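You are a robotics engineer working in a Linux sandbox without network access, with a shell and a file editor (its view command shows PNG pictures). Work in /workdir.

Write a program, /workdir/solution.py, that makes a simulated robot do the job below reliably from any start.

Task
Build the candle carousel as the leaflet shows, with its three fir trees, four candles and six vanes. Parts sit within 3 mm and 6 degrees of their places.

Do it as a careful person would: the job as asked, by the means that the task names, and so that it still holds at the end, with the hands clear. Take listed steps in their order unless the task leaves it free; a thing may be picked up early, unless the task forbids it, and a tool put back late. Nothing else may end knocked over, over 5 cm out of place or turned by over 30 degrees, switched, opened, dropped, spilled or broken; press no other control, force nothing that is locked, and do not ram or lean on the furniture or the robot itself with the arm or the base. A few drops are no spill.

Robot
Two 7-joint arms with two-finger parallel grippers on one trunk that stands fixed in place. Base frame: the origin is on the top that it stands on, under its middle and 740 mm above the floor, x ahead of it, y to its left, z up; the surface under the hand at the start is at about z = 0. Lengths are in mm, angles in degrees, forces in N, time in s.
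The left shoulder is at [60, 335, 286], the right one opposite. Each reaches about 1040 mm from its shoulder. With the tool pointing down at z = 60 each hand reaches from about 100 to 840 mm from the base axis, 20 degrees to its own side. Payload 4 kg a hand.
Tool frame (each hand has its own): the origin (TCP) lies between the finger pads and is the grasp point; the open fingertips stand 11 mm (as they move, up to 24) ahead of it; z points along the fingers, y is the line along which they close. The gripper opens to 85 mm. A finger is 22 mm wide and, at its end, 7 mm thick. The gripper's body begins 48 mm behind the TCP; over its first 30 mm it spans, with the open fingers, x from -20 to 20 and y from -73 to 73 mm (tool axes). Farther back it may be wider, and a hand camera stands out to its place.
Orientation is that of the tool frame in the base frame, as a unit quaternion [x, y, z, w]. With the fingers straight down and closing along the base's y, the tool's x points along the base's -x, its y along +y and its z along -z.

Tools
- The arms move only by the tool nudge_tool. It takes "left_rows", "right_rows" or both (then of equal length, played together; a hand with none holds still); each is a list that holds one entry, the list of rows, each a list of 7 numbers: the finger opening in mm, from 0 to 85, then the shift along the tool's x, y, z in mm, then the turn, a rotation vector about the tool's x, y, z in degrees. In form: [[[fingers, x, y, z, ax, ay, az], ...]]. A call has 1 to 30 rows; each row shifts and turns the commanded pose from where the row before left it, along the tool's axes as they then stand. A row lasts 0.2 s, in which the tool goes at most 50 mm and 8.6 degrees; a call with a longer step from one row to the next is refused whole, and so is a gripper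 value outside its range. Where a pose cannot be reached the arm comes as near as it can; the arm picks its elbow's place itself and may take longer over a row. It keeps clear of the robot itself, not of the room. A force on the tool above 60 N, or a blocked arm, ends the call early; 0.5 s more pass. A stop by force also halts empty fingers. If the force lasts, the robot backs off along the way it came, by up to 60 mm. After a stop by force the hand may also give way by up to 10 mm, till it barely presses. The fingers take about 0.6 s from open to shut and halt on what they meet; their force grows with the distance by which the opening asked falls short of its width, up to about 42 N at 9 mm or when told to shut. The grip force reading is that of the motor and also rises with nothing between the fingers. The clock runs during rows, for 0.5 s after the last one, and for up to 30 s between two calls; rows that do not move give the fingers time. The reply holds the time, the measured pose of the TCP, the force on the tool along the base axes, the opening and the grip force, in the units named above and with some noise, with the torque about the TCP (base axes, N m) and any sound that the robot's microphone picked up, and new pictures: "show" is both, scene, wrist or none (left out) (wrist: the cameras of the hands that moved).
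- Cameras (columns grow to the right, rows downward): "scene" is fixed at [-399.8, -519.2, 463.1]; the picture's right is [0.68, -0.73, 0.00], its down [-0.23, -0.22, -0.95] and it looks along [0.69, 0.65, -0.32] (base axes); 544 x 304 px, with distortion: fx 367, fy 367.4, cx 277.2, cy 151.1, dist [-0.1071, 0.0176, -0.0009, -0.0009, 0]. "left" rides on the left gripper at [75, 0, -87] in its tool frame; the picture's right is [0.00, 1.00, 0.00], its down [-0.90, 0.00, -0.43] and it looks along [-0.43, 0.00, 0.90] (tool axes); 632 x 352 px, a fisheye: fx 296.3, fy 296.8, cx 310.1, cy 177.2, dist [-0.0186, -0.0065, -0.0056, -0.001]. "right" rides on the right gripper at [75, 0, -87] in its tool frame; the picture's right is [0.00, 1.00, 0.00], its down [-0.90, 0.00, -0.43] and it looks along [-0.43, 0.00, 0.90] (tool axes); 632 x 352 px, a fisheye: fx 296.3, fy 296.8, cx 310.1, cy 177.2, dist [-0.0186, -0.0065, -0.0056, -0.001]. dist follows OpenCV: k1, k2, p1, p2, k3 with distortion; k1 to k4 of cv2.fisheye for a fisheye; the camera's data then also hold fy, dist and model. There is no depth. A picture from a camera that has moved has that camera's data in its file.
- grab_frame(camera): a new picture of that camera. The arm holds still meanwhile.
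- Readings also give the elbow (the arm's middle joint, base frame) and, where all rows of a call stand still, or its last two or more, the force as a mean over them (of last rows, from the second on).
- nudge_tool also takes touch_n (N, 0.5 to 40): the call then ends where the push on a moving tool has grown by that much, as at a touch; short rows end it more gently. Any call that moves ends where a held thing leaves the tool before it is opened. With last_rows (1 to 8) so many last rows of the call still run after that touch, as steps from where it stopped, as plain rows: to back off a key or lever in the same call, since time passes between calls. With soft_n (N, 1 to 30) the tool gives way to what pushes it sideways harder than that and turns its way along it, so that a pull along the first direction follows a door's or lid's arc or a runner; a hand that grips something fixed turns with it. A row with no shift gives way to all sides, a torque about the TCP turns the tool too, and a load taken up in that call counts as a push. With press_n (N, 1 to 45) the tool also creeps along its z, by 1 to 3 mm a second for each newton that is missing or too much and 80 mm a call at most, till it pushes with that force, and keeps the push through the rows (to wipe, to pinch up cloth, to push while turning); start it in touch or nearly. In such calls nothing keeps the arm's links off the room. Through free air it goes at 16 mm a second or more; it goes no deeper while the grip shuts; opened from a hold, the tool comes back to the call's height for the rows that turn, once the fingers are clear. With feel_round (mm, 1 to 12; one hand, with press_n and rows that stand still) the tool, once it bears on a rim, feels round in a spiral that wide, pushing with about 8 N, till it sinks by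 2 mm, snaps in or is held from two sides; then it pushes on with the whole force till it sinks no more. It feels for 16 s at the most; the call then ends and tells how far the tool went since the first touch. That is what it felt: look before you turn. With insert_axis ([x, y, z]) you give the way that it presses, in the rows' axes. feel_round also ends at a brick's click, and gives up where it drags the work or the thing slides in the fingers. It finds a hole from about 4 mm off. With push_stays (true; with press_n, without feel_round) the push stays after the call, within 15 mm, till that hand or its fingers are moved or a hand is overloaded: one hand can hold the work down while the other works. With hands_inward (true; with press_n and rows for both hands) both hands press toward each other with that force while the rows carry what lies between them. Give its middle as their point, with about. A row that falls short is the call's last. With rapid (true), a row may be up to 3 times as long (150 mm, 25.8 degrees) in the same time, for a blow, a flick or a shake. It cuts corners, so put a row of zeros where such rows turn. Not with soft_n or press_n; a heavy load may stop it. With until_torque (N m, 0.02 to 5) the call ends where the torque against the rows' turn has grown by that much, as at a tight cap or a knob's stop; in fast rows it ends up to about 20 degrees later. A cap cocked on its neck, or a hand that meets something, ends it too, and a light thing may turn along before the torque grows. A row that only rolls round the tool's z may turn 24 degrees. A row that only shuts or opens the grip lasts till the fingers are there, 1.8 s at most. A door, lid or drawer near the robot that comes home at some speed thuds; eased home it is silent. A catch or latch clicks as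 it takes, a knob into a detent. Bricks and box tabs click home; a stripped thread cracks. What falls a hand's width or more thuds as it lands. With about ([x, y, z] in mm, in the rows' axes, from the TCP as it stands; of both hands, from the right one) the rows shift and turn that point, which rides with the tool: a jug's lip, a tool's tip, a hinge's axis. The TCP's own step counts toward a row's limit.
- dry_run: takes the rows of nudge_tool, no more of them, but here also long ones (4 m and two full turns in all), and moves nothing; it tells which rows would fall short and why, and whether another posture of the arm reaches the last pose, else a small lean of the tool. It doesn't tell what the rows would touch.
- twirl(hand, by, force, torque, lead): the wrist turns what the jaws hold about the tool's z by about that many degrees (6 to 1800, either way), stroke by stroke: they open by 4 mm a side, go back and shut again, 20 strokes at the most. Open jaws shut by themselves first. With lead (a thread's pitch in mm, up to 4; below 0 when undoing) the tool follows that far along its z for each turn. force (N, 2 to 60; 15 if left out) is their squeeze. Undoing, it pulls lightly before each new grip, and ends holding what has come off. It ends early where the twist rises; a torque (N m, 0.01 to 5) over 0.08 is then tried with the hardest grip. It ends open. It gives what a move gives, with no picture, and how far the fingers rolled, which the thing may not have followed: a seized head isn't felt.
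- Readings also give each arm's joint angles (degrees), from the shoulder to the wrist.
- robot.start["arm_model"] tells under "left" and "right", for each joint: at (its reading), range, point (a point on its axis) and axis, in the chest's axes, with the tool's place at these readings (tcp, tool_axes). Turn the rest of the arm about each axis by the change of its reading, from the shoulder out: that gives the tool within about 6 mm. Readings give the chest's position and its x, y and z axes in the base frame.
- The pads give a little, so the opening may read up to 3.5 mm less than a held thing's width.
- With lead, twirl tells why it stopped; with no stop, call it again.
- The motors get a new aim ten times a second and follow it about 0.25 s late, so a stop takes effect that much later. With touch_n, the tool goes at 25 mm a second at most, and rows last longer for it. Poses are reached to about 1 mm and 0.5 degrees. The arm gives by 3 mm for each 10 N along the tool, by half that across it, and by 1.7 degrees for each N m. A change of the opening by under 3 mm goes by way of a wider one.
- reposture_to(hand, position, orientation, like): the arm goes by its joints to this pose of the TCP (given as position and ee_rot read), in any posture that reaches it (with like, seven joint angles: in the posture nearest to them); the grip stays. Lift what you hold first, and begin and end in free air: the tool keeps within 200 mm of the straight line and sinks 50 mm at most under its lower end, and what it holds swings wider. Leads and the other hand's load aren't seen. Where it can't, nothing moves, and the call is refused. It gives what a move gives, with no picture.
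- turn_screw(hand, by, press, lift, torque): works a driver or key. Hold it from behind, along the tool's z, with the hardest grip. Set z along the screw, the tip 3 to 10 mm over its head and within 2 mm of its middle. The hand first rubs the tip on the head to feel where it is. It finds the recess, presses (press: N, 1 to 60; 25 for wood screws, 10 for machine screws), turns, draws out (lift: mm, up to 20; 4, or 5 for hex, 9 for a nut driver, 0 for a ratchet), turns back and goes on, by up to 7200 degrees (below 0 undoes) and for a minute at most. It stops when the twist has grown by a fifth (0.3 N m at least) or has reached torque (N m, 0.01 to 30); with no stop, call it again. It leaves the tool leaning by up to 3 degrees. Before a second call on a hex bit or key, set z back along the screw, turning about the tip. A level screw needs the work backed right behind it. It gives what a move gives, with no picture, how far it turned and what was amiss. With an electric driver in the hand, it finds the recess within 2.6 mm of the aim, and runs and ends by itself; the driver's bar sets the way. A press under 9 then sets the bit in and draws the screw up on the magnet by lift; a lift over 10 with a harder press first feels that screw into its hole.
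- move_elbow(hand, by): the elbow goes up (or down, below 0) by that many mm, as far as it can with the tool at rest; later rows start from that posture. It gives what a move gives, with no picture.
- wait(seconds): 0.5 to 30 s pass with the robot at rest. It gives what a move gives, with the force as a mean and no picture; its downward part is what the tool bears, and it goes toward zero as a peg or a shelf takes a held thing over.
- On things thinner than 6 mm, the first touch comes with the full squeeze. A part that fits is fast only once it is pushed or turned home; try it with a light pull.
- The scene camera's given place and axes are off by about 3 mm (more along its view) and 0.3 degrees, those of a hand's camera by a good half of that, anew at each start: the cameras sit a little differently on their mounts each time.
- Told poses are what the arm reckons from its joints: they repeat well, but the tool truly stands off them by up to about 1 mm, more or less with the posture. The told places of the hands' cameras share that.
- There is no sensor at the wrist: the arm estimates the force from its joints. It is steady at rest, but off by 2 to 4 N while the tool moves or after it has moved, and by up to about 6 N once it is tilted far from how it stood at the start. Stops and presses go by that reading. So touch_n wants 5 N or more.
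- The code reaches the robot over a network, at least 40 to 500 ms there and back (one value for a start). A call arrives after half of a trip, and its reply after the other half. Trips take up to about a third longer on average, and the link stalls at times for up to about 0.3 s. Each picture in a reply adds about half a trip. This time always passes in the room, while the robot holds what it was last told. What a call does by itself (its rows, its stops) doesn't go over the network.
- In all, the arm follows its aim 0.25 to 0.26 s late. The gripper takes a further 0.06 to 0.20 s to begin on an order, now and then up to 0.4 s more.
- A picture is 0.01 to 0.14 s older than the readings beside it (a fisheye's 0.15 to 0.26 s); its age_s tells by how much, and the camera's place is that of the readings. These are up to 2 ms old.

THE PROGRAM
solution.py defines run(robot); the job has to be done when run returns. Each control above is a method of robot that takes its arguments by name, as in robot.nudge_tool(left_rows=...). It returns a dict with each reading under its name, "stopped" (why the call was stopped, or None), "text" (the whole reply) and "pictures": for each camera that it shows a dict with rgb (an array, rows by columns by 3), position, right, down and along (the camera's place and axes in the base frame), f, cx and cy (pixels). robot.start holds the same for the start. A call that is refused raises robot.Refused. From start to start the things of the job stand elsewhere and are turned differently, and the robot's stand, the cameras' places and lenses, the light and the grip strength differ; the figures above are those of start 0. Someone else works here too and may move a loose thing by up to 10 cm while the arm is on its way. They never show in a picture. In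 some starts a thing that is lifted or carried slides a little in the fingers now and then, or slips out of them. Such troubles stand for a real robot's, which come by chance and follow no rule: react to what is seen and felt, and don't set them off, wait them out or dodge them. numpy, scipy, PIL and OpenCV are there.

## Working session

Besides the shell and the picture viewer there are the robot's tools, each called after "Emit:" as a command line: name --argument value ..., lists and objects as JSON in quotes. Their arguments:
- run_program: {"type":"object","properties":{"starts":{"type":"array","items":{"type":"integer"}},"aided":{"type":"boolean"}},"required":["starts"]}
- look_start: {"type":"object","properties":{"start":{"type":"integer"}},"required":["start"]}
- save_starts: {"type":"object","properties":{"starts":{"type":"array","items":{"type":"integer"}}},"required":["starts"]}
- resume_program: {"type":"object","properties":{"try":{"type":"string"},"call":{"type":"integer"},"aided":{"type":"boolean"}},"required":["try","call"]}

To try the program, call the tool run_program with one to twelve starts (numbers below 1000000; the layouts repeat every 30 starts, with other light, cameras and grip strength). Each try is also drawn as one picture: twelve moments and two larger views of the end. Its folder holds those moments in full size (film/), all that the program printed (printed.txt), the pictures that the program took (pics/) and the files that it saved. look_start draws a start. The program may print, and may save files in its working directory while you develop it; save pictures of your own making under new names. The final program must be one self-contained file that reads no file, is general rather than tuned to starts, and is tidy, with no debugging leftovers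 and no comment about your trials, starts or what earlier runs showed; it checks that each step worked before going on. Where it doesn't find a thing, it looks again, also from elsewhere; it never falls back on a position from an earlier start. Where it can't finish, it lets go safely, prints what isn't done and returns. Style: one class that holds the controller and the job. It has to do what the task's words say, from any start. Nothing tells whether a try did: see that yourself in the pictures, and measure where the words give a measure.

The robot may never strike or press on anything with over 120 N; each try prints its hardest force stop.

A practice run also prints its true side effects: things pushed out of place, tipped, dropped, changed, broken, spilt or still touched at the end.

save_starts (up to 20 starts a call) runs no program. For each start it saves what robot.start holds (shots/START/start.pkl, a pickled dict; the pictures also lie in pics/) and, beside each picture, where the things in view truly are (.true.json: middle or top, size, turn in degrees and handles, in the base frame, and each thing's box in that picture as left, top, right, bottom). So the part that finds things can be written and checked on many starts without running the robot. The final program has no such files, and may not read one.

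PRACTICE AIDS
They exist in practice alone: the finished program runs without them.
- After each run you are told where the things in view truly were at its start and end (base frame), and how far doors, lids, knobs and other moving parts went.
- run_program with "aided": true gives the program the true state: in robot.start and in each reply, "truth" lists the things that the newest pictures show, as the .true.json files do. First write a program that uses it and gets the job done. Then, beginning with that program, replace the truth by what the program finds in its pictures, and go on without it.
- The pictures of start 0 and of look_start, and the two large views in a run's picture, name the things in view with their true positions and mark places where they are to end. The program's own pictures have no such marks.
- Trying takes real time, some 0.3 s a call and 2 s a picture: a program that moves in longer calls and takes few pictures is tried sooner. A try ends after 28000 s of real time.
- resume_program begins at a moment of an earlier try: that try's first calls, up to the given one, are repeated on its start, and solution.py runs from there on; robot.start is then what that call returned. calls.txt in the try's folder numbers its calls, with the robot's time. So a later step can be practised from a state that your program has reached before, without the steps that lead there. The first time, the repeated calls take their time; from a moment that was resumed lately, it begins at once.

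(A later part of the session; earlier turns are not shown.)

```bash
cd /workdir && cat src/i_job.py
```

```text
# ---------------------------------------------------------------- the job

MOST_ACTIONS, MOST_SECONDS, MOST_SETBACKS_IN_A_ROW = 220, 3600, 14


class Setback(Exception):
    """Something did not go as planned."""


class Carousel:
    """Controls the robot, keeps track of the things on the table and builds the carousel."""

    def __init__(self, robot):
        self.robot = robot
        self.reading = robot.start
        self.aim = {hand: self.tool(hand) for hand in SIDES}
        self.opening = dict.fromkeys(SIDES, 85)
        self.held = dict.fromkeys(SIDES)
        self.way_out = dict.fromkeys(SIDES)
        self.offsets = {hand: mount_offset(robot.start["pictures"][hand]) for hand in SIDES}
        self.things, self.lost = [], []
        self.attempt = None
        self.moves_with_part = self.setbacks = 0
        self.inspected = False
        self.set_walls(690, max(self.aim["left"][1, 3], shoulder("left")[1]) + 200)

    # ------------------------------------------------------------ readings and plain moves

    def tool(self, hand):
        return frame(Rotation.from_quat(self.reading[f"{hand}_ee_rot"]).as_matrix(), self.reading[f"{hand}_position"])

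    def joints(self, hand):
        return np.array(self.reading[f"{hand}_joint angles"], float)

    def gap(self, hand):
        return self.reading[f"{hand}_finger_gap"]

    def command(self, hand, goal, control, **arguments):
        """Calls one of the robot's controls and checks what came of it. Tells whether it ended at a touch."""
        self.reading = control(**arguments)
        stopped, tool = self.reading["stopped"] or "", self.tool(hand)
        touched = "as much as was asked" in stopped
        fell_short = not touched and (stopped or apart(tool, goal) > 8)
        if touched:
            way = unit(goal[:3, 3] - self.aim[hand][:3, 3])
            goal = shift(*way * (way @ (tool - goal)[:3, 3])) @ goal
        if apart(tool, goal) > 1.6:
            goal = frame(goal[:3, :3], tool[:3, 3])
        self.aim[hand] = tool if fell_short else goal
        for holder, held in self.held.items():
            if held:
                held.thing.pose = self.tool(holder) @ inverse(held.pose)
            if held and (self.gap(holder) < 0.4 * held.width or holder == hand and "left the tool" in stopped):
                self.held[holder] = None
                self.lose(held.thing)
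                raise Setback(f"the {held.thing.kind.name} left the {holder} hand")
        if fell_short:
            raise Setback(f"the {hand} hand did not get to its goal: {stopped}")
        return touched

    def follow(self, hand, poses, **options):
        """Takes the tool through the poses, one a row. Tells whether that ended at a touch."""
        for first in range(0, len(poses), 30):
            part = [self.aim[hand], *poses[first:first + 30]]
            rows = [[self.opening[hand], *carry(inverse(a), b[:3, 3]), *twist(a, b)] for a, b in zip(part, part[1:])]
            options[f"{hand}_rows"] = [np.array(rows, float).tolist()]
            if self.command(hand, part[-1], self.robot.nudge_tool, **options):
                return True
        return False

    def glide(self, hand, goal, stride=30, **options):
        """Moves the tool in a straight line, so many mm a row."""
        start = self.aim[hand]
        way, rotation = goal[:3, 3] - start[:3, 3], twist(start, goal)
        shares = np.linspace(0, 1, int(max(length(way) / stride, length(rotation) / 5)) + 2)[1:, None]
        axes = start[:3, :3] @ Rotation.from_rotvec(shares * rotation, degrees=True).as_matrix()
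        return self.follow(hand, list(map(frame, axes, start[:3, 3] + shares * way)), **options)

    def fingers(self, hand, opening):
        if opening != self.opening[hand]:
            self.opening[hand] = opening
            self.follow(hand, [self.aim[hand]] * 2)

    def narrow(self, hand, opening):
        self.fingers(hand, min(self.opening[hand], opening))

    def look(self, hand):
        self.follow(hand, [self.aim[hand]], show="wrist")
        other = OTHER_HAND[hand]
        balls = np.vstack([arm_balls(hand, self.joints(hand)), arm_balls(other, self.joints(other)),
                           carry_balls(self.tool(other), hand_balls(round(self.gap(other))))])
        picture = self.reading["pictures"][hand]
        return make_view(picture, self.tool(hand)[:3, 3], self.gap(hand), self.offsets[hand], balls)

    # ------------------------------------------------------------ keeping clear

    def set_walls(self, back, side):
        self.back, self.side = back, side
        self.fixtures = surroundings(back, side) + ROBOT_FEET

    def others(self, *things):
        return [thing for thing in self.things if all(thing is not other for other in things)]

    def resting(self, skip=None):
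        return self.others(skip, *(held.thing for held in self.held.values() if held))

    def clearances(self, balls, skip=None):
        """How far the balls are from each fixture and from each thing that is not in a hand."""
        gaps = [clearance(balls, solid) for solid in self.fixtures]
        for thing in self.resting(skip):
            model = thing.kind.model
            near = balls[length(balls[:, :3] - carry(thing.pose, model.middle)) < model.radius + balls[:, 3] + 60]
            near = carry_balls(inverse(thing.pose), near)
            gaps.append(min(clearance(near, solid) for solid in model.solids) if len(near) else 60)
        return np.array(gaps)

    def can_shift(self, balls, way):
        """Whether the balls can go this way without running into anything."""
        return (self.clearances(swept(balls, way)) > np.minimum(self.clearances(balls) - 1, 0)).all()

    def body(self, hand, joints):
        """Balls that cover the arm, the hand and its load at these joint angles."""
        tool, held = links(hand, joints)[1], self.held[hand]
        load = [carry_balls(tool @ inverse(held.pose), held.thing.kind.model.balls)] if held else []
        return np.vstack([arm_balls(hand, joints), carry_balls(tool, hand_balls(round(self.gap(hand)))), *load])

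    def stance(self, hand, tool, gaps, way=np.zeros(3), rise=0, skip=None, margin=1.5):
        """How the arm can be at this pose with these finger gaps, and go out along the way with the last; or None."""
        outside = shift(*way) @ tool
        for swing in (0, 30, -30):
            inner = posture(hand, tool, swing)
            outer = None if inner is None else posture(hand, outside, swing)
            if outer is None or np.abs(outer - inner).max() > 60:
                continue
            *staying, leaving = (carry_balls(tool, hand_balls(round(gap))) for gap in gaps)
            balls = np.vstack([*staying, swept(leaving, UP * rise), swept(leaving + (0, 0, rise, 0), way - UP * rise),
                               arm_balls(hand, inner), arm_balls(hand, outer)])
            room = np.append(self.clearances(balls, skip), gap_between(balls, parked_balls(OTHER_HAND[hand])) - 15)
            if room.min() > margin:
                crossing, backward = max(-SIDES[hand] * tool[1, 3], 0) / 150, max(inner[0] - 110, 0) / 15
                strain = np.exp(-min(joint_room(inner), joint_room(outer)) / 10) + abs(swing) / 30
                strain += max(crossing, crossing ** 2) + backward
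                return Record(hand=hand, tool=tool, joints=inner, way=way, balls=balls,
                              outside=Record(tool=outside, joints=outer), cost=strain + 3 * np.exp(-room / 6).sum())
        return None

    def effort(self, stance, thing=None):
        """The stance's cost, with that of getting there and of having failed on the thing in the like of it."""
        failed = sum(turned_by(other.tool, stance.tool) < 40 for other in (thing.failures if thing else []))
        journey = np.abs(stance.outside.joints - self.joints(stance.hand)).max()
        return stance.cost + journey / 200 + failed * (failed + 1)

    @staticmethod
    def exits(hand, stop):
        """The stop itself, and stops above it, behind it and in easier reach; folded, to pass the trunk."""
        inward = unit((shoulder(hand) - stop.tool[:3, 3]) * (1, 1, 0)) * (1 if stop.joints[3] < 132 else -0.5)
        tools = [shift(*UP * rise + aside) @ stop.tool for rise in (0, 50, 110, 190, 290)
                 for aside in (np.zeros(3), -70 * stop.tool[:3, 2], 100 * inward, 220 * inward)]
        postures = [posture(hand, tool, np.clip(stop.joints[2], -30, 30)) for tool in tools[1:]]
        if abs(stop.joints[2]) > 10:
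            postures += [posture(hand, tool, 0) for tool in tools]
        if stop.joints[0] > 80:
            roll = np.clip(stop.joints[6], -90, 90)
            postures += [FOLDED + (bearing, 0, 0, 0, 0, 0, roll) for bearing in (stop.joints[0], 50)]
        return [stop] + [Record(tool=links(hand, joints)[1], joints=joints)
                         for joints in postures if joints is not None]

    def route(self, hand, goal, margin=35):
        """The legs of the shortest way by the joints that keeps clear of everything; or None."""
        other = self.body(OTHER_HAND[hand], self.joints(OTHER_HAND[hand]))

        def room(first, second):
            balls = np.vstack([self.body(hand, joints) for joints in stages(first, second, 12)])
            return np.append(self.clearances(balls), gap_between(balls, other) / 2)

        start = Record(tool=self.aim[hand], joints=self.joints(hand))
        at_start, at_goal = room(start, start), room(goal, goal)
        if at_goal[-1] < 3 or at_goal[len(self.fixtures):].min() < -1 or at_goal.min() < -20:
            return None
        at_ends = np.minimum(np.minimum(at_start, at_goal), margin)
        needed = np.minimum(at_ends - 2, 0.6 * at_ends)
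        return shortest_way(self.exits(hand, start) + self.exits(hand, goal)[::-1],
                            lambda *leg: (room(*leg) > needed).all())

    def swing(self, hand, start, stop):
        """Turns all joints evenly from one stop to the next, in stages so short that the arm makes no detour."""
        for joints in stages(start, stop, 220)[1:]:
            tool = links(hand, joints)[1]
            try:
                self.command(hand, tool, partial(self.robot.reposture_to, hand=hand), position=tool[:3, 3].tolist(),
                             orientation=Rotation.from_matrix(tool[:3, :3]).as_quat().tolist(), like=joints.tolist())
            except self.robot.Refused:
                self.glide(hand, tool)

    def travel(self, hand, goal, detours=True):
        legs = self.route(hand, goal)
        for parked in (OTHER_HAND[hand], hand):
            if legs is None and detours:
                self.park(parked)
                legs = self.route(hand, goal)
        if legs is None and self.setbacks > 2:
            legs = self.route(hand, goal, margin=12)
        if legs is None:
            raise Setback(f"there is no free way for the {hand} hand")
        for leg in legs:
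            self.swing(hand, *leg)

    def park(self, hand):
        tool = links(hand, PARKED)[1]
        if apart(self.aim[hand], tool) > 5:
            self.travel(hand, Record(tool=tool, joints=PARKED), detours=False)

    def approach(self, stance):
        """Goes to the outer end of the stance's way, with the other arm well out of it."""
        other = OTHER_HAND[stance.hand]
        if gap_between(stance.balls, self.body(other, self.joints(other))) < 60:
            self.park(other)
        self.travel(stance.hand, stance.outside)

    def withdraw(self, hand):
        way, self.way_out[hand] = self.way_out[hand], None
        if way is not None:
            self.glide(hand, shift(*way) @ self.aim[hand], 20)

    # ------------------------------------------------------------ finding things

    def overlook(self, x, y, height=420):
        """A list with one view straight down from about this place; empty if no hand can get there."""
        hands = sorted(SIDES, key=lambda hand: (bool(self.held[hand]), -y * SIDES[hand]))
        for hand, facing in product(hands, (90, 0, -90, 180)):
            held = self.held[hand]
            place = shift(np.clip(x, 180, self.back - 230), min(y, self.side - 190), 420 if held else height)
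            stance = self.stance(hand, place @ turn("z", facing) @ DOWNWARD @ turn("y", 25), [85], margin=25)
            if stance:
                self.park(OTHER_HAND[hand])
                self.travel(hand, stance)
                self.fingers(hand, 0 if held else 85)
                view = self.look(hand)
                if held:
                    view.usable[silhouette(view, held.thing.kind.model, held.thing.pose) > 0] = 0
                return [view]
        return []

    def look_around(self, pose):
        """Views of a place from four sides, as far as the walls allow."""
        middle = np.clip(pose[:3, 3] - (0, 40, 0), (250, -np.inf, 0), (self.back - 300, self.side - 260, 0))
        views = [view for x, y, _ in middle + 110 * spokes(4)
                 for view in self.overlook(x, y, height=310) or self.overlook(x, y)]
        return views or self.look_along()

    def look_along(self):
        """Views of the whole table, from other places than those of the survey."""
        rows = np.arange(self.side - WORKPLACE, self.side - 60, 130)
        return [view for x, y in zip(cycle((270, 450)), rows) for view in self.overlook(x, y, height=380)]

    def survey(self):
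        """Lifts the hands, goes along the table to find the walls, and then finds the things."""
        for hand in SIDES:
            self.glide(hand, shift(z=max(385 - self.aim[hand][2, 3], 0)) @ self.aim[hand])
        views, side, first = [], None, shoulder("left")[1]
        for y in np.arange(first, first + 800, 170):
            self.set_walls(self.back, max(self.side, y + 200))
            views += self.overlook(370, y)
            side = find_wall(views, 1, (first + 100, y + 420), (100, 690))
            if side:
                break
        self.set_walls(self.back, side or self.side)
        if self.side - y > 280:
            views += self.overlook(370, self.side)
        for y in np.arange(first - 170, self.side - WORKPLACE - 90, -170):
            views += self.overlook(370, y)
        self.set_walls(find_wall(views, 0, (600, 900), (self.side - WORKPLACE, self.side)) or self.back, self.side)
        self.things = find_leaflet(views, self.back, self.side) + find_next_kit(views, self.back, self.side)
        for kind in KINDS:
            self.things += search(views, kind, kind.usual, self.table_places(), self.things, kind.count)
            for _ in range(kind.count - len(self.all_of(kind))):
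                self.miss(kind)

    def table_places(self):
        return grid((-40, self.back - 12), (self.side - WORKPLACE - 110, self.side - 12), (0, 0), 3)

    def places_near(self, thing):
        places = self.table_places()
        return places[length((places - carry(thing.pose, thing.kind.model.middle))[:, :2]) < 140]

    def all_of(self, kind):
        return [thing for thing in self.things if thing.kind is kind]
< truncated lines 288-540 >
                if not self.glide(hand, tool, 5, touch_n=9):
                    self.glide(hand, shift(*way) @ tool, 5, touch_n=9)
                return True
        return False

    def draw_out(self, hand, rack, before):
        """Rights the held vane, draws it slowly out of the rack, and puts it back if the rack comes up with it."""
        held, gripped = self.held[hand], self.aim[hand]
        vane = held.thing
        upright = shift(*carry(vane.pose, UP * 8)) @ turn("z", heading(vane.pose[:, 0])) @ shift(z=-8) @ held.pose
        rack.pose, rack.merit = settle_loose([before], VANE_RACK, rack.pose, self.others(rack))
        self.glide(hand, upright)
        for height in (22, 70):
            self.glide(hand, shift(z=height) @ upright, 4)
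            _, merit = settle_loose([self.look(hand)], VANE_RACK, rack.pose, self.others(rack))
            if merit < 0.3 * rack.merit and rack.merit > LEAST_MERIT:
                self.glide(hand, gripped, 4, touch_n=9)
                self.let_go(hand)
                self.lose(vane)
                raise Setback("the vane sticks in its rack")
        self.way_out[hand] = None

    def pick(self, step):
        """Goes to one of the step's loose parts, and picks it up if it still lies as noted."""
        loose = [thing for thing in self.all_of(step.kind) if not thing.seat]
        if not (loose and self.all_of(step.parent)):
            self.miss(step.parent if loose else step.kind)
            return
        halfway = shift(*self.all_of(step.parent)[0].pose[:2, 3] / 2)
        for thing in sorted(loose, key=lambda thing: (len(thing.failures) // 3, apart(thing.pose, halfway))):
            choice = self.choose_pick(step, thing)
            if choice:
                break
        if (not choice or len(thing.failures) % 4 == 3) and self.shove(thing):
            return
        if not choice:
            self.lose(thing)
            raise Setback(f"no hand can get at the {step.kind.name}")
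        grip, stance = choice
        hand = stance.hand
        self.attempt, self.moves_with_part = (thing, stance), 0
        self.narrow(hand, grip.opening)
        self.approach(stance)
        self.fingers(hand, grip.opening)
        view = self.look(hand)
        stances = self.pickings(step, thing, hand, grip) if self.locate(thing, [view]) else []
        exact = min(stances, key=lambda near: turned_by(near.tool, stance.tool), default=None)
        if exact and turned_by(exact.tool, stance.tool) < 12:
            self.take(hand, thing, grip, exact.tool, exact.way)
            for rack in self.all_of(VANE_RACK):
                if thing.kind is VANE and stands_in(thing, rack):
                    self.draw_out(hand, rack, view)
            self.withdraw(hand)

    def meeting_poses(self, model, left, right):
        """Poses for a part that has the two hands at these poses on it, each with a cost; the cheapest come first.

        It is best low over free table, with the hands leaning apart alike.
        """
        sideward = unit(right[:3, 2] - left[:3, 2])
        facing_each_other = left[:3, 2] @ right[:3, 2] < -0.99
        ahead = unit(np.cross(left[:3, 2] + right[:3, 2] - 0.1 * left[:3, 0] * facing_each_other, sideward))
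        level = inverse(frame(np.array([ahead, sideward, np.cross(ahead, sideward)]).T, model.middle))
        places, turns = [], []
        for spot in grid((200, 480), (-300, 420), (0, 0), 70):
            crowding = np.exp(-np.maximum(self.clearances(as_balls([spot], 60))[1:], -20) / 25).sum()
            places += [(crowding + height / 80, shift(*spot + UP * height)) for height in (90, 150, 230, 340)]
        for yaw, lean, roll in product((0, 35, -35), (0, 30, -30), (0, 40, -40, 90, -90, 180)):
            awkwardness = (abs(yaw) + 2 * abs(lean) + min(2 * abs(roll), 120)) / 90
            turns.append((awkwardness, turn("z", yaw) @ turn("x", lean) @ turn("y", roll) @ level))
        poses = [(first + second, place @ rotation) for (first, place), (second, rotation) in product(places, turns)]
        return sorted(poses, key=lambda pair: pair[0])

    def meeting(self, giver, grip, pose):
        """Stances for both hands in which the taker gets this grip, at this pose on the part; or None."""
        held, taker = self.held[giver], OTHER_HAND[giver]
        model, best, least = held.thing.kind.model, None, np.inf
        for cost, part in self.meeting_poses(model, **{giver: held.pose, taker: pose}):
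            if cost + 0.3 > least:
                break
            tools = {giver: part @ held.pose, taker: part @ pose}
            if any(posture(hand, tool, 0) is None for hand, tool in tools.items()):
                continue
            giving = self.stance(giver, tools[giver], [held.width + 16], -60 * tools[giver][:3, 2], margin=15)
            taking = giving and self.stance(taker, tools[taker], [grip.opening], -60 * tools[taker][:3, 2], margin=15)
            if not taking:
                continue
            cost += self.effort(giving, held.thing) + self.effort(taking)
            if (cost < least and gap_between(giving.balls, taking.balls) > 1
                    and gap_between(arm_balls(giver, giving.joints), arm_balls(taker, taking.joints)) > 30
                    and self.clearances(carry_balls(part, model.balls)).min() > 20):
                best, least = (giving, taking), cost
        return best

    def hand_over(self, step, giver):
        """Passes the part to the other hand, in the grip that brings it nearest to its seat, unless it slides first.

        Tells whether there is a way to do that.
        """
        held, taker = self.held[giver], OTHER_HAND[giver]
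        in_the_way = np.vstack([carry_balls(held.pose, hand_balls(round(held.width + play))) for play in (0, 16)])
        options = []
        for grip in (grip for grip in step.grips if is_upright(grip.skew)):
            fingers = np.vstack([hand_balls(grip.width), swept(hand_balls(grip.opening), -60 * UP)])
            poses = [turn("z", angle) @ grip.pose for angle in step.spins]
            gaps = [gap_between(in_the_way, carry_balls(pose, fingers)) for pose in poses]
            to_come = self.outlook(step, taker, grip) if max(gaps) > 3 else np.inf
            options += [(to_come + grip.cost + 20 / gap, grip, pose) for gap, pose in zip(gaps, poses) if gap > 3]
        for _, grip, pose in sorted(options, key=lambda option: option[0])[:8]:
            stances = self.meeting(giver, grip, pose)
            if stances:
                break
        else:
            return False
        giving, taking = stances
        self.attempt = held.thing, giving
        self.travel(giver, giving)
        self.narrow(taker, grip.opening)
        self.travel(taker, taking.outside, detours=False)
        self.fingers(taker, grip.opening)
        if self.measure_grip(giver, self.look(giver)) > 12:
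            return True
        seen, _ = fit([self.look(taker)], step.kind.model, held.thing.pose, (2, 2, 2, 1, 1, 1), reaches=(10, 6, 4, 2))
        self.take(taker, held.thing, grip, seen @ pose, taking.way)
        self.held[taker].pose, self.way_out[taker], self.way_out[giver] = pose, None, giving.way
        self.let_go(giver, 16)
        self.withdraw(giver)
        return True

    def free_spots(self, radius, near):
        spots = [spot for spot in grid((150, 510), (-330, self.side), (0, 0), 30)
                 if self.clearances(as_balls([spot], radius))[1:].min() > 25]
        return sorted(spots, key=lambda spot: length(spot - near))

    def put_on_table(self, stance):
        hand, held = stance.hand, self.held[stance.hand]
        pose = stance.tool @ inverse(held.pose)
        self.approach(stance)
        self.way_out[hand] = stance.way
        self.glide(hand, shift(z=15) @ stance.tool)
        self.glide(hand, shift(z=-6) @ stance.tool, 2, touch_n=6)
        self.let_go(hand, 16)
        held.thing.pose = pose
        self.withdraw(hand)

    def set_down(self, step, hand):
        """Stands the held part on a free spot from which a hand can put it in; tells whether there is one."""
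        held = self.held[hand]
        takers = [(other, grip) for grip in step.grips[:3] for other in SIDES if self.placings(step, other, grip)]
        for spot in self.free_spots(step.kind.model.radius, self.all_of(BASE)[0].pose[:3, 3] * (1, 0.5, 0)):
            standing = new_thing(step.kind, shift(*spot), 1)
            stances = [self.stance(hand, spin(standing.pose, angle) @ held.pose, (held.width, held.width + 16),
                                   UP * step.lift) for angle in step.spins]
            if any(stances) and any(self.pickings(step, standing, other, grip) for other, grip in takers):
                self.put_on_table(min(filter(None, stances), key=self.effort))
                return True
        return False

    def lay_down(self, hand):
        """Lowers the held part onto a free spot as it hangs in the fingers, and lets go of it."""
        held = self.held[hand]
        model = held.thing.kind.model
        height = max(carry(inverse(held.pose), model.cloud)[:, 2].max(), 28)
        spots = [spot for more in (50, 0, -20) for spot in self.free_spots(model.radius + more, self.aim[hand][:3, 3])]
        for spot in spots:
            stances = [self.stance(hand, shift(*spot + UP * height) @ turn("z", angle) @ DOWNWARD,
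                                   (held.width, held.width + 16), UP * 60) for angle in range(0, 360, 45)]
            if any(stances):
                self.put_on_table(min(filter(None, stances), key=self.effort))
                self.lose(held.thing)
                return
        raise Setback(f"there is no free spot for the {held.thing.kind.name}")

    def let_down(self, hand):
        """Lowers the held part straight down until it rests on something, and lets go of it."""
        start = self.aim[hand]
        self.glide(hand, shift(z=-start[2, 3]) @ start, 5, touch_n=6)
        self.way_out[hand] = (start - self.aim[hand])[:3, 3]
        self.let_go(hand, 16)
        self.withdraw(hand)

    def lower_into(self, hand, goal, depth):
        """Lowers the held part by touch, trying around the aim while it lands on the rim."""
        def height():
            return self.tool(hand)[2, 3] - goal[2, 3]

        along, aside = np.cross(goal[:3, 1], UP), goal[:3, 1]
        offsets = sorted(product(np.arange(-3, 4) * 0.95, repeat=2), key=lambda pair: np.hypot(pair[0], 1.3 * pair[1]))
        above = depth + 9
        for x, y in offsets[:25]:
            aim = shift(*x * along + y * aside) @ goal
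            self.glide(hand, shift(z=above) @ aim, 15)
            touched = self.glide(hand, shift(z=depth - 7) @ aim, 1.5, touch_n=7)
            if height() < depth - 4:
                break
            above = height() + 4
            self.glide(hand, shift(z=4) @ self.aim[hand])
        else:
            raise Setback(f"the {self.held[hand].thing.kind.name} does not go in")
        for force in (9, 12, 16):
            if not touched or height() > 2.5:
                self.glide(hand, shift(z=-5 - height()) @ self.aim[hand], 5 if depth > 30 else 2.5, touch_n=force)
                touched = True

    def put_in(self, step, stance):
        hand, seat = stance.hand, stance.seat
        held, parent = self.held[hand], seat.parent
        self.attempt = held.thing, stance
        self.approach(stance)
        view = self.look(hand)
        slid = self.measure_grip(hand, view) > 8
        if not self.locate(parent, [view], turns=len(step.seats) > 1) or slid:
            return
        mouth = piece(parent.kind.model, carry(seat.pose, UP * step.depth), np.clip(step.depth, 16, 60))
        others = solids_of(self.others(parent))
        seen, _ = fit([view], mouth, parent.pose, (1, 1, 0.2, 0, 0, 0), others, reaches=(3, 2, 2))
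        pose = spin(seen @ seat.pose, stance.angle)
        self.glide(hand, shift(z=step.depth + step.hover) @ pose @ held.pose)
        self.way_out[hand] = UP * (step.depth + 30)
        self.lower_into(hand, pose @ held.pose, step.depth)
        self.let_go(hand)
        held.thing.pose, held.thing.seat = pose, seat
        self.glide(hand, shift(z=30) @ self.aim[hand], 15)
        self.check(held.thing, [self.look(hand)])
        self.withdraw(hand)
        self.setbacks = 0

    def bring(self, hand):
        """Takes the part in this hand one move nearer to its seat, or lays it down to begin anew."""
        held = self.held[hand]
        step = next(step for step in STEPS if step.kind is held.thing.kind)
        self.moves_with_part += 1
        self.measure_grip(hand, self.look(hand))
        stances = self.placings(step, hand, held)
        loose = held.slid > (25 if step.kind is VANE else 60) or held.thing.merit < 0.3
        if loose or self.moves_with_part > 7 or not self.free_seats(step):
            self.lay_down(hand)
        elif stances:
            self.put_in(step, min(stances, key=lambda stance: self.effort(stance, held.thing)))
        elif not (held.places and step.kind is not VANE and self.set_down(step, hand) or self.hand_over(step, hand)):
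            self.lay_down(hand)

    def still_out(self, step):
        return step.kind.count - sum(bool(thing.seat) for thing in self.all_of(step.kind))

    def advance(self):
        """Does whatever comes next."""
        for hand in SIDES:
            self.withdraw(hand)
        holders = [hand for hand in SIDES if self.held[hand]]
        steps = [step for step in STEPS if self.still_out(step)]
        if not self.things:
            self.survey()
        elif self.lost:
            self.seek()
        elif holders:
            self.bring(holders[0])
        elif steps:
            self.pick(steps[0])
        else:
            self.inspect()

    def try_to(self, action, *arguments):
        self.attempt = None
        try:
            action(*arguments)
        except (Setback, self.robot.Refused, ValueError) as setback:
            print(f"Setback: {setback}")
            self.setbacks += 1
            if self.attempt:
                thing, stance = self.attempt
                thing.failures.append(stance)

    def build(self):
        for _ in range(MOST_ACTIONS):
            if self.inspected or self.setbacks > MOST_SETBACKS_IN_A_ROW or self.reading["clock"] > MOST_SECONDS:
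                break
            self.try_to(self.advance)
        for hand in SIDES:
            self.try_to(self.withdraw, hand)
        for hand, action in product(SIDES, (self.lay_down, self.let_down)):
            if self.held[hand]:
                self.try_to(action, hand)
        for hand in (*SIDES, *SIDES):
            self.try_to(self.park, hand)
        left_out = [f"{self.still_out(step)} x {step.kind.name}" for step in STEPS if self.still_out(step)]
        print("Not done: " + ", ".join(left_out) + " not in place." if left_out else "The carousel is built.")


def run(robot):
    Carousel(robot).build()
```

```bash
cd /workdir && cat src/b_parts.py; cat t58.py; cat t70.py; cat vw.py; cat build.sh; cat ed.py
```

```text
# ---------------------------------------------------------------- the kit
# A part's origin is the middle of the end that goes in first; its z points up when it is in place.

TABLE, GREEN, RED, BRASS, PALE, DARK, OTHER = (1 << bit for bit in range(7))
BLADE = shift(z=21.5) @ turn("x", 35.5)
BLADE_EDGE = [(38, 6.6), (93, 20), (98, 17), (104, 5)]
BASE_HOLES = [shift(*spoke * 92 + UP * 28) for spoke in spokes(4, 45)]
TURNTABLE_HOLES = [shift(*spoke * 43 + UP * 12) for spoke in spokes(3)]
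HUB_HOLES = [turn("z", angle) @ shift(28, 0, 22) for angle in range(0, 360, 60)]
VANE_STANDS = [turn("z", angle) @ shift(24, y, 30) for angle in (-90, 90) for y in (-68, 0, 68)]

SHAPES = {
    "base": shape(turned((115, 3), (115, 28), sides=64) + turned((16, 28), (16, 32.5))
                  + turned((2.8, 32.5), (2.8, 221.5), (1.2, 224), sides=16),
                  [round_hole(hole, 10.5) for hole in BASE_HOLES]),
    "turntable": shape(turned((62, 0), (62, 12), sides=64) + turned((14, 12), (14, 34)),
                       [round_hole(hole, 10.5) for hole in TURNTABLE_HOLES] + [round_hole(shift(z=34), 3.2)]),
    "tree": shape(turned((9.7, 0), (9.7, 16), (16, 16), (16, 24), (11.5, 32), (13, 32), (13, 40), (8.8, 51),
                         (8.8, 60), (1, 69))),
    "socket": shape(turned((9.7, 0), (9.7, 20), (15, 20), (15, 30)), [round_hole(shift(z=30), 8.7)]),
    "candle": shape(turned((6.9, 0), (6.9, 65), (6.3, 67.1), (4.4, 68.8), (0.8, 70), sides=24)),
    "column": shape(turned((15.8, 0), (15.8, 9), (9.4, 9), (9.4, 30), (10.8, 50), (10.8, 60), (9.4, 80), (9.4, 101),
                           (15.8, 101), (15.8, 110)), [round_hole(shift(z=110), 5.3)]),
    "hub": shape(turned((38.8, 0), (38.8, 22), sides=64) + turned((11, 22), (11, 40), (9, 42)),
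                 [square_hole(hole, 8.3) for hole in HUB_HOLES] + [round_hole(shift(z=42), 3.3)]),
    "vane": shape([block((-4, 4), (-4, 4), (0, 15.5)), block((-6, 38), (-6, 6), (15.5, 27.5)),
                   prism([(x, -y) for x, y in BLADE_EDGE] + BLADE_EDGE[::-1], -1.5, 1.5, BLADE)]),
    "candle rack": shape([block((-98, 98), (-22, 22), (0, 26), spacing=5)]),
    "vane rack": shape([block((-88, 88), (-38, 38), (0, 30), spacing=5)],
                       [square_hole(hole, 9) for hole in VANE_STANDS]),
    "leaflet": shape([prism([(0, 0), (182, 0), (148, 265)], -210, 210, turn("x", 90), spacing=12)]),
}


def kind(name, count, colour, symmetry, usual, fallen=()):
    """The ways to rest, as delivered and after a fall, are given as (roll, pitch, height of the lowest point)."""
    model = SHAPES[name]

    def resting(roll, pitch, height):
        pose = turn("y", pitch) @ turn("x", roll)
        return shift(z=height - carry(pose, model.cloud)[:, 2].min()) @ pose

    return Record(name=name, model=model, count=count, colour=colour, symmetry=symmetry,
                  usual=[resting(*way) for way in usual], fallen=[resting(*way) for way in fallen])


STANDING = (0, 0, 0)
LEAFLET = kind("leaflet", 1, OTHER, 360, [STANDING])
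BASE = kind("base", 1, DARK, 90, [(0, 0, 3)])
VANE_RACK = kind("vane rack", 1, DARK, 180, [STANDING])
CANDLE_RACK = kind("candle rack", 1, PALE, 180, [STANDING])
TURNTABLE = kind("turntable", 1, PALE, 120, [STANDING], [(0, 18, 0), (0, 155, 0), (0, 180, 0)])
HUB = kind("hub", 1, DARK, 60, [STANDING], [(0, 25, 0), (0, 90, 0), (0, 146, 0)])
COLUMN = kind("column", 1, RED, 0, [STANDING], [(0, 90, 0)])
CANDLE = kind("candle", 4, RED, 0, [(0, 0, 8)], [STANDING, (0, 90, 0), (0, 65, 0)])
TREE = kind("tree", 3, GREEN, 0, [STANDING], [(0, 101, 0)])
SOCKET = kind("socket", 4, BRASS, 0, [STANDING], [(0, 75, 0), (0, 180, 0)])
VANE = kind("vane", 6, PALE, 360, [(-82, -5.1, 0), (0, 3, 15)],
            [(162.3, 0, 0), (144, 5.9, 0), (124.2, 0, 0), (90, -6.4, 0), (-48, 7.4, 0), (-40.4, 9.7, 0), (0, -90, 0)])
KINDS = [BASE, VANE_RACK, CANDLE_RACK, TURNTABLE, HUB, COLUMN, CANDLE, TREE, SOCKET, VANE]


import os; os.environ['OMP_NUM_THREADS']=os.environ['OPENBLAS_NUM_THREADS']='1'
from vw import *
import time
runs=[r.split('/')[-1].replace('_start',':') for p in sys.argv[1:] for r in sorted(glob.glob('/workdir/runs/%s_start*'%p))]
for run in runs:
    recs.cache_clear();R=recs(run);cs=sorted(R);back,side=R[cs[-1]]['walls']
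    V=[get(run,c) for c in cs if not R[c]['things']];old=get(run,next(c for c in cs if R[c]['things'])).things
    c=world(V[0]);c.set_walls(back,side);t=time.process_time()
    c.things=find_leaflet(V,back,side)+find_next_kit(V,back,side);msg=[]
    for kind in KINDS:
        F=search(V,kind,kind.usual,c.table_places(),c.things,kind.count+1);c.things+=F[:kind.count]
        O=[x for x in old if x.kind is kind]
        if len(F)<kind.count: msg.append('MISS %s (old %d)'%(kind.name,len(O)))
        for f in F[:kind.count]:
            if min([apart(f.pose,o.pose) for o in O]+[99])>4: msg.append('NEW %s %s %.2f'%(kind.name,f.pose[:3,3].round(),f.merit))
        for f in F[kind.count:]: msg.append('extra %s %s %.2f'%(kind.name,(f.pose[:3,3]-(back,side,0)).round(),f.merit))
    if msg: print(run,'; '.join(msg),'%.0fs'%(time.process_time()-t),flush=True)
from vw import *
import time
st=STEPS[-1]
for k in (716,):
    v=get('028:1115',k);c=world(v);attach(c)
    c.things=[t for t in c.things if t.seat or t.kind is not VANE]
    c.reading={h+'_joint angles':PARKED for h in SIDES}
    for p in [([474.1,-87.9,4.],[157.1,-5.1,-82.]),([335.6,10.3,6.],[111.9,-90.,166.6]),([336.2,11.7,4.2],[-133.8,-5.1,-82.]),([436.2,-411.7,4.2],[-133.8,-5.1,-82.])]:
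        t=new_thing(VANE,frame(Rotation.from_euler('ZYX',p[1],degrees=True).as_matrix(),p[0]),1);c.things.append(t);t0=time.time()
        g,s=c.choose_pick(st,t);print(s.hand,[x is g for x in st.grips].index(True),g.width,s.cost,time.time()-t0)
        hand=s.hand
        for n in range(4):
            c.held=dict.fromkeys(SIDES);held=c.held[hand]=Record(thing=t,pose=g.pose,width=g.width,places=g.places)
            if c.placings(st,hand,held): print('  put',hand);break
            taker=OTHER_HAND[hand];got=[];m=Carousel.meeting
            def meeting(self,giver,grip,pose):
                r=m(self,giver,grip,pose)
                if r: got.append(grip);raise Setback
            c.meeting=partial(meeting,c);t0=time.time()
            try: c.hand_over(st,hand)
            except Setback: pass
            g=got[0];hand=taker;print('  ->',hand,[x is g for x in st.grips].index(True),g.width,time.time()-t0)
        c.things.pop();c.held=dict.fromkeys(SIDES)
import pickle,glob,sys
for _f in sorted(glob.glob('/workdir/src/[a-z]_*.py')): exec(open(_f).read())
from mont import mont
np.set_printoptions(suppress=True,linewidth=200,precision=2)
KD={k.name:k for k in KINDS+[LEAFLET]+NEXT_KIT}
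PAL=np.array([(170,170,170),(0,200,0),(0,0,255),(0,255,255),(90,160,230),(40,50,100),(255,120,0)],np.uint8)
_p=np.zeros((128,3),np.uint8);_p[1<<np.arange(7)]=PAL;_p[24]=(255,0,255);PAL=_p
def P(T): return '%s %s' % (T[:3, 3].round(1), Rotation.from_matrix(T[:3, :3]).as_euler('ZYX', degrees=True).round(1))
@lru_cache(None)
def recs(run):
    f=open(glob.glob('/workdir/runs/%s/views.pkl'%run.replace(':','_start'))[0],'rb');R={}
    while True:
        try: d=pickle.load(f);R[d['call']]=d
        except Exception: return R
def get(run,c):
    v=Record(**recs(run)[c]);im=cv2.imdecode(v.png,-1);v.image=im[...,:3].astype(np.float32);v.usable=im[...,3].copy();v.colours,v.warmth=colours(v.image,v.usable)
    v.things=[Record(kind=KD[n],pose=p,seat=s) for n,p,s in v.things];return v
def pic(v,items=None,lab=False,z=1,box=None,g=.6):
    im=(PAL[v.colours]*np.where(v.usable>0,1,.4)[...,None]).astype(np.uint8) if lab else (255*(v.image[...,::-1]/255)**g).astype(np.uint8)
    if items is None: items=solids_of(v.things)
    x0,y0,x1,y1=box or (0,0,im.shape[1],im.shape[0]);im=cv2.resize(im[y0:y1,x0:x1],None,fx=z,fy=z,interpolation=cv2.INTER_CUBIC)
    for m,T in items:
        c,o=visible_edges(v,m,T,[i for i in items if i[1] is not T])
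        for q in project(v,carry(T,m.edges[c[o],:3])): cv2.circle(im,tuple(int(round(a*8)) for a in((q-(x0,y0)+.5)*z-.5)),6 if z>1.5 else 2,(0,255,0),-1,cv2.LINE_AA,3)
    cv2.putText(im,str(v.call),(3,14),0,.5,(255,255,255));return im
if __name__=='__main__':
    ims=[];mode='';
    for a in sys.argv[1:]:
        if ':' in a: run=a
        elif a[0]=='-': mode=a
        else: ims.append(pic(get(run,int(a)),[] if 'r' in mode or 'l' in mode else None,'l' in mode,*((2,(158,110,474,286)) if 'z' in mode else ())))
    mont(ims,'/workdir/v/a.png',min(3,len(ims)))
def world(v):
    c=Carousel.__new__(Carousel);c.set_walls(*v.walls);c.things=v.things;c.held=dict.fromkeys(SIDES);return c
def attach(c):
    for t in c.things:
        t.failures=[];t.merit=1
    for t in c.things:
        if t.seat:
            st=[s for s in STEPS if s.kind is t.kind][0]
            par,sp=min(product(c.all_of(st.parent),st.seats),key=lambda p:apart(p[0].pose@p[1],t.pose))
            t.seat=Record(parent=par,pose=sp)
    c.lost=[]
#!/bin/sh
cd /workdir; cat src/[a-z]_*.py > solution.py
[ "$1" = final ] || cat shim.py >> solution.py
[ "$1" = drops ] && echo "DROPS.update(turntable=.15, tree=.12, socket=.1, candle=.1, column=.3, hub=.3, vane=.04)" >> solution.py
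true
def rep(f,*pairs):
    p='/workdir/'+(f if '.' in f else [x for x in __import__('glob').glob('src/%s_*.py'%f)][0]); s=open(p).read()
    for a,b in zip(pairs[::2],pairs[1::2]):
        assert s.count(a)==1,(s.count(a),a)
        s=s.replace(a,b)
    open(p,'w').write(s)
def method(f,name,new):
    import re
    p='/workdir/'+(f if '.' in f else __import__('glob').glob('src/%s_*.py'%f)[0]); s=open(p).read()
    m=re.search(r'^( *)def %s\(.*?(?=\n+(?: {0,%s}\S|\Z))'%(name,len(re.search(r'^( *)def %s\('%name,s,re.M).group(1))),s,re.M|re.S)
    s=s[:m.start()]+new.strip('\n')+s[m.end():]; open(p,'w').write(s)
```

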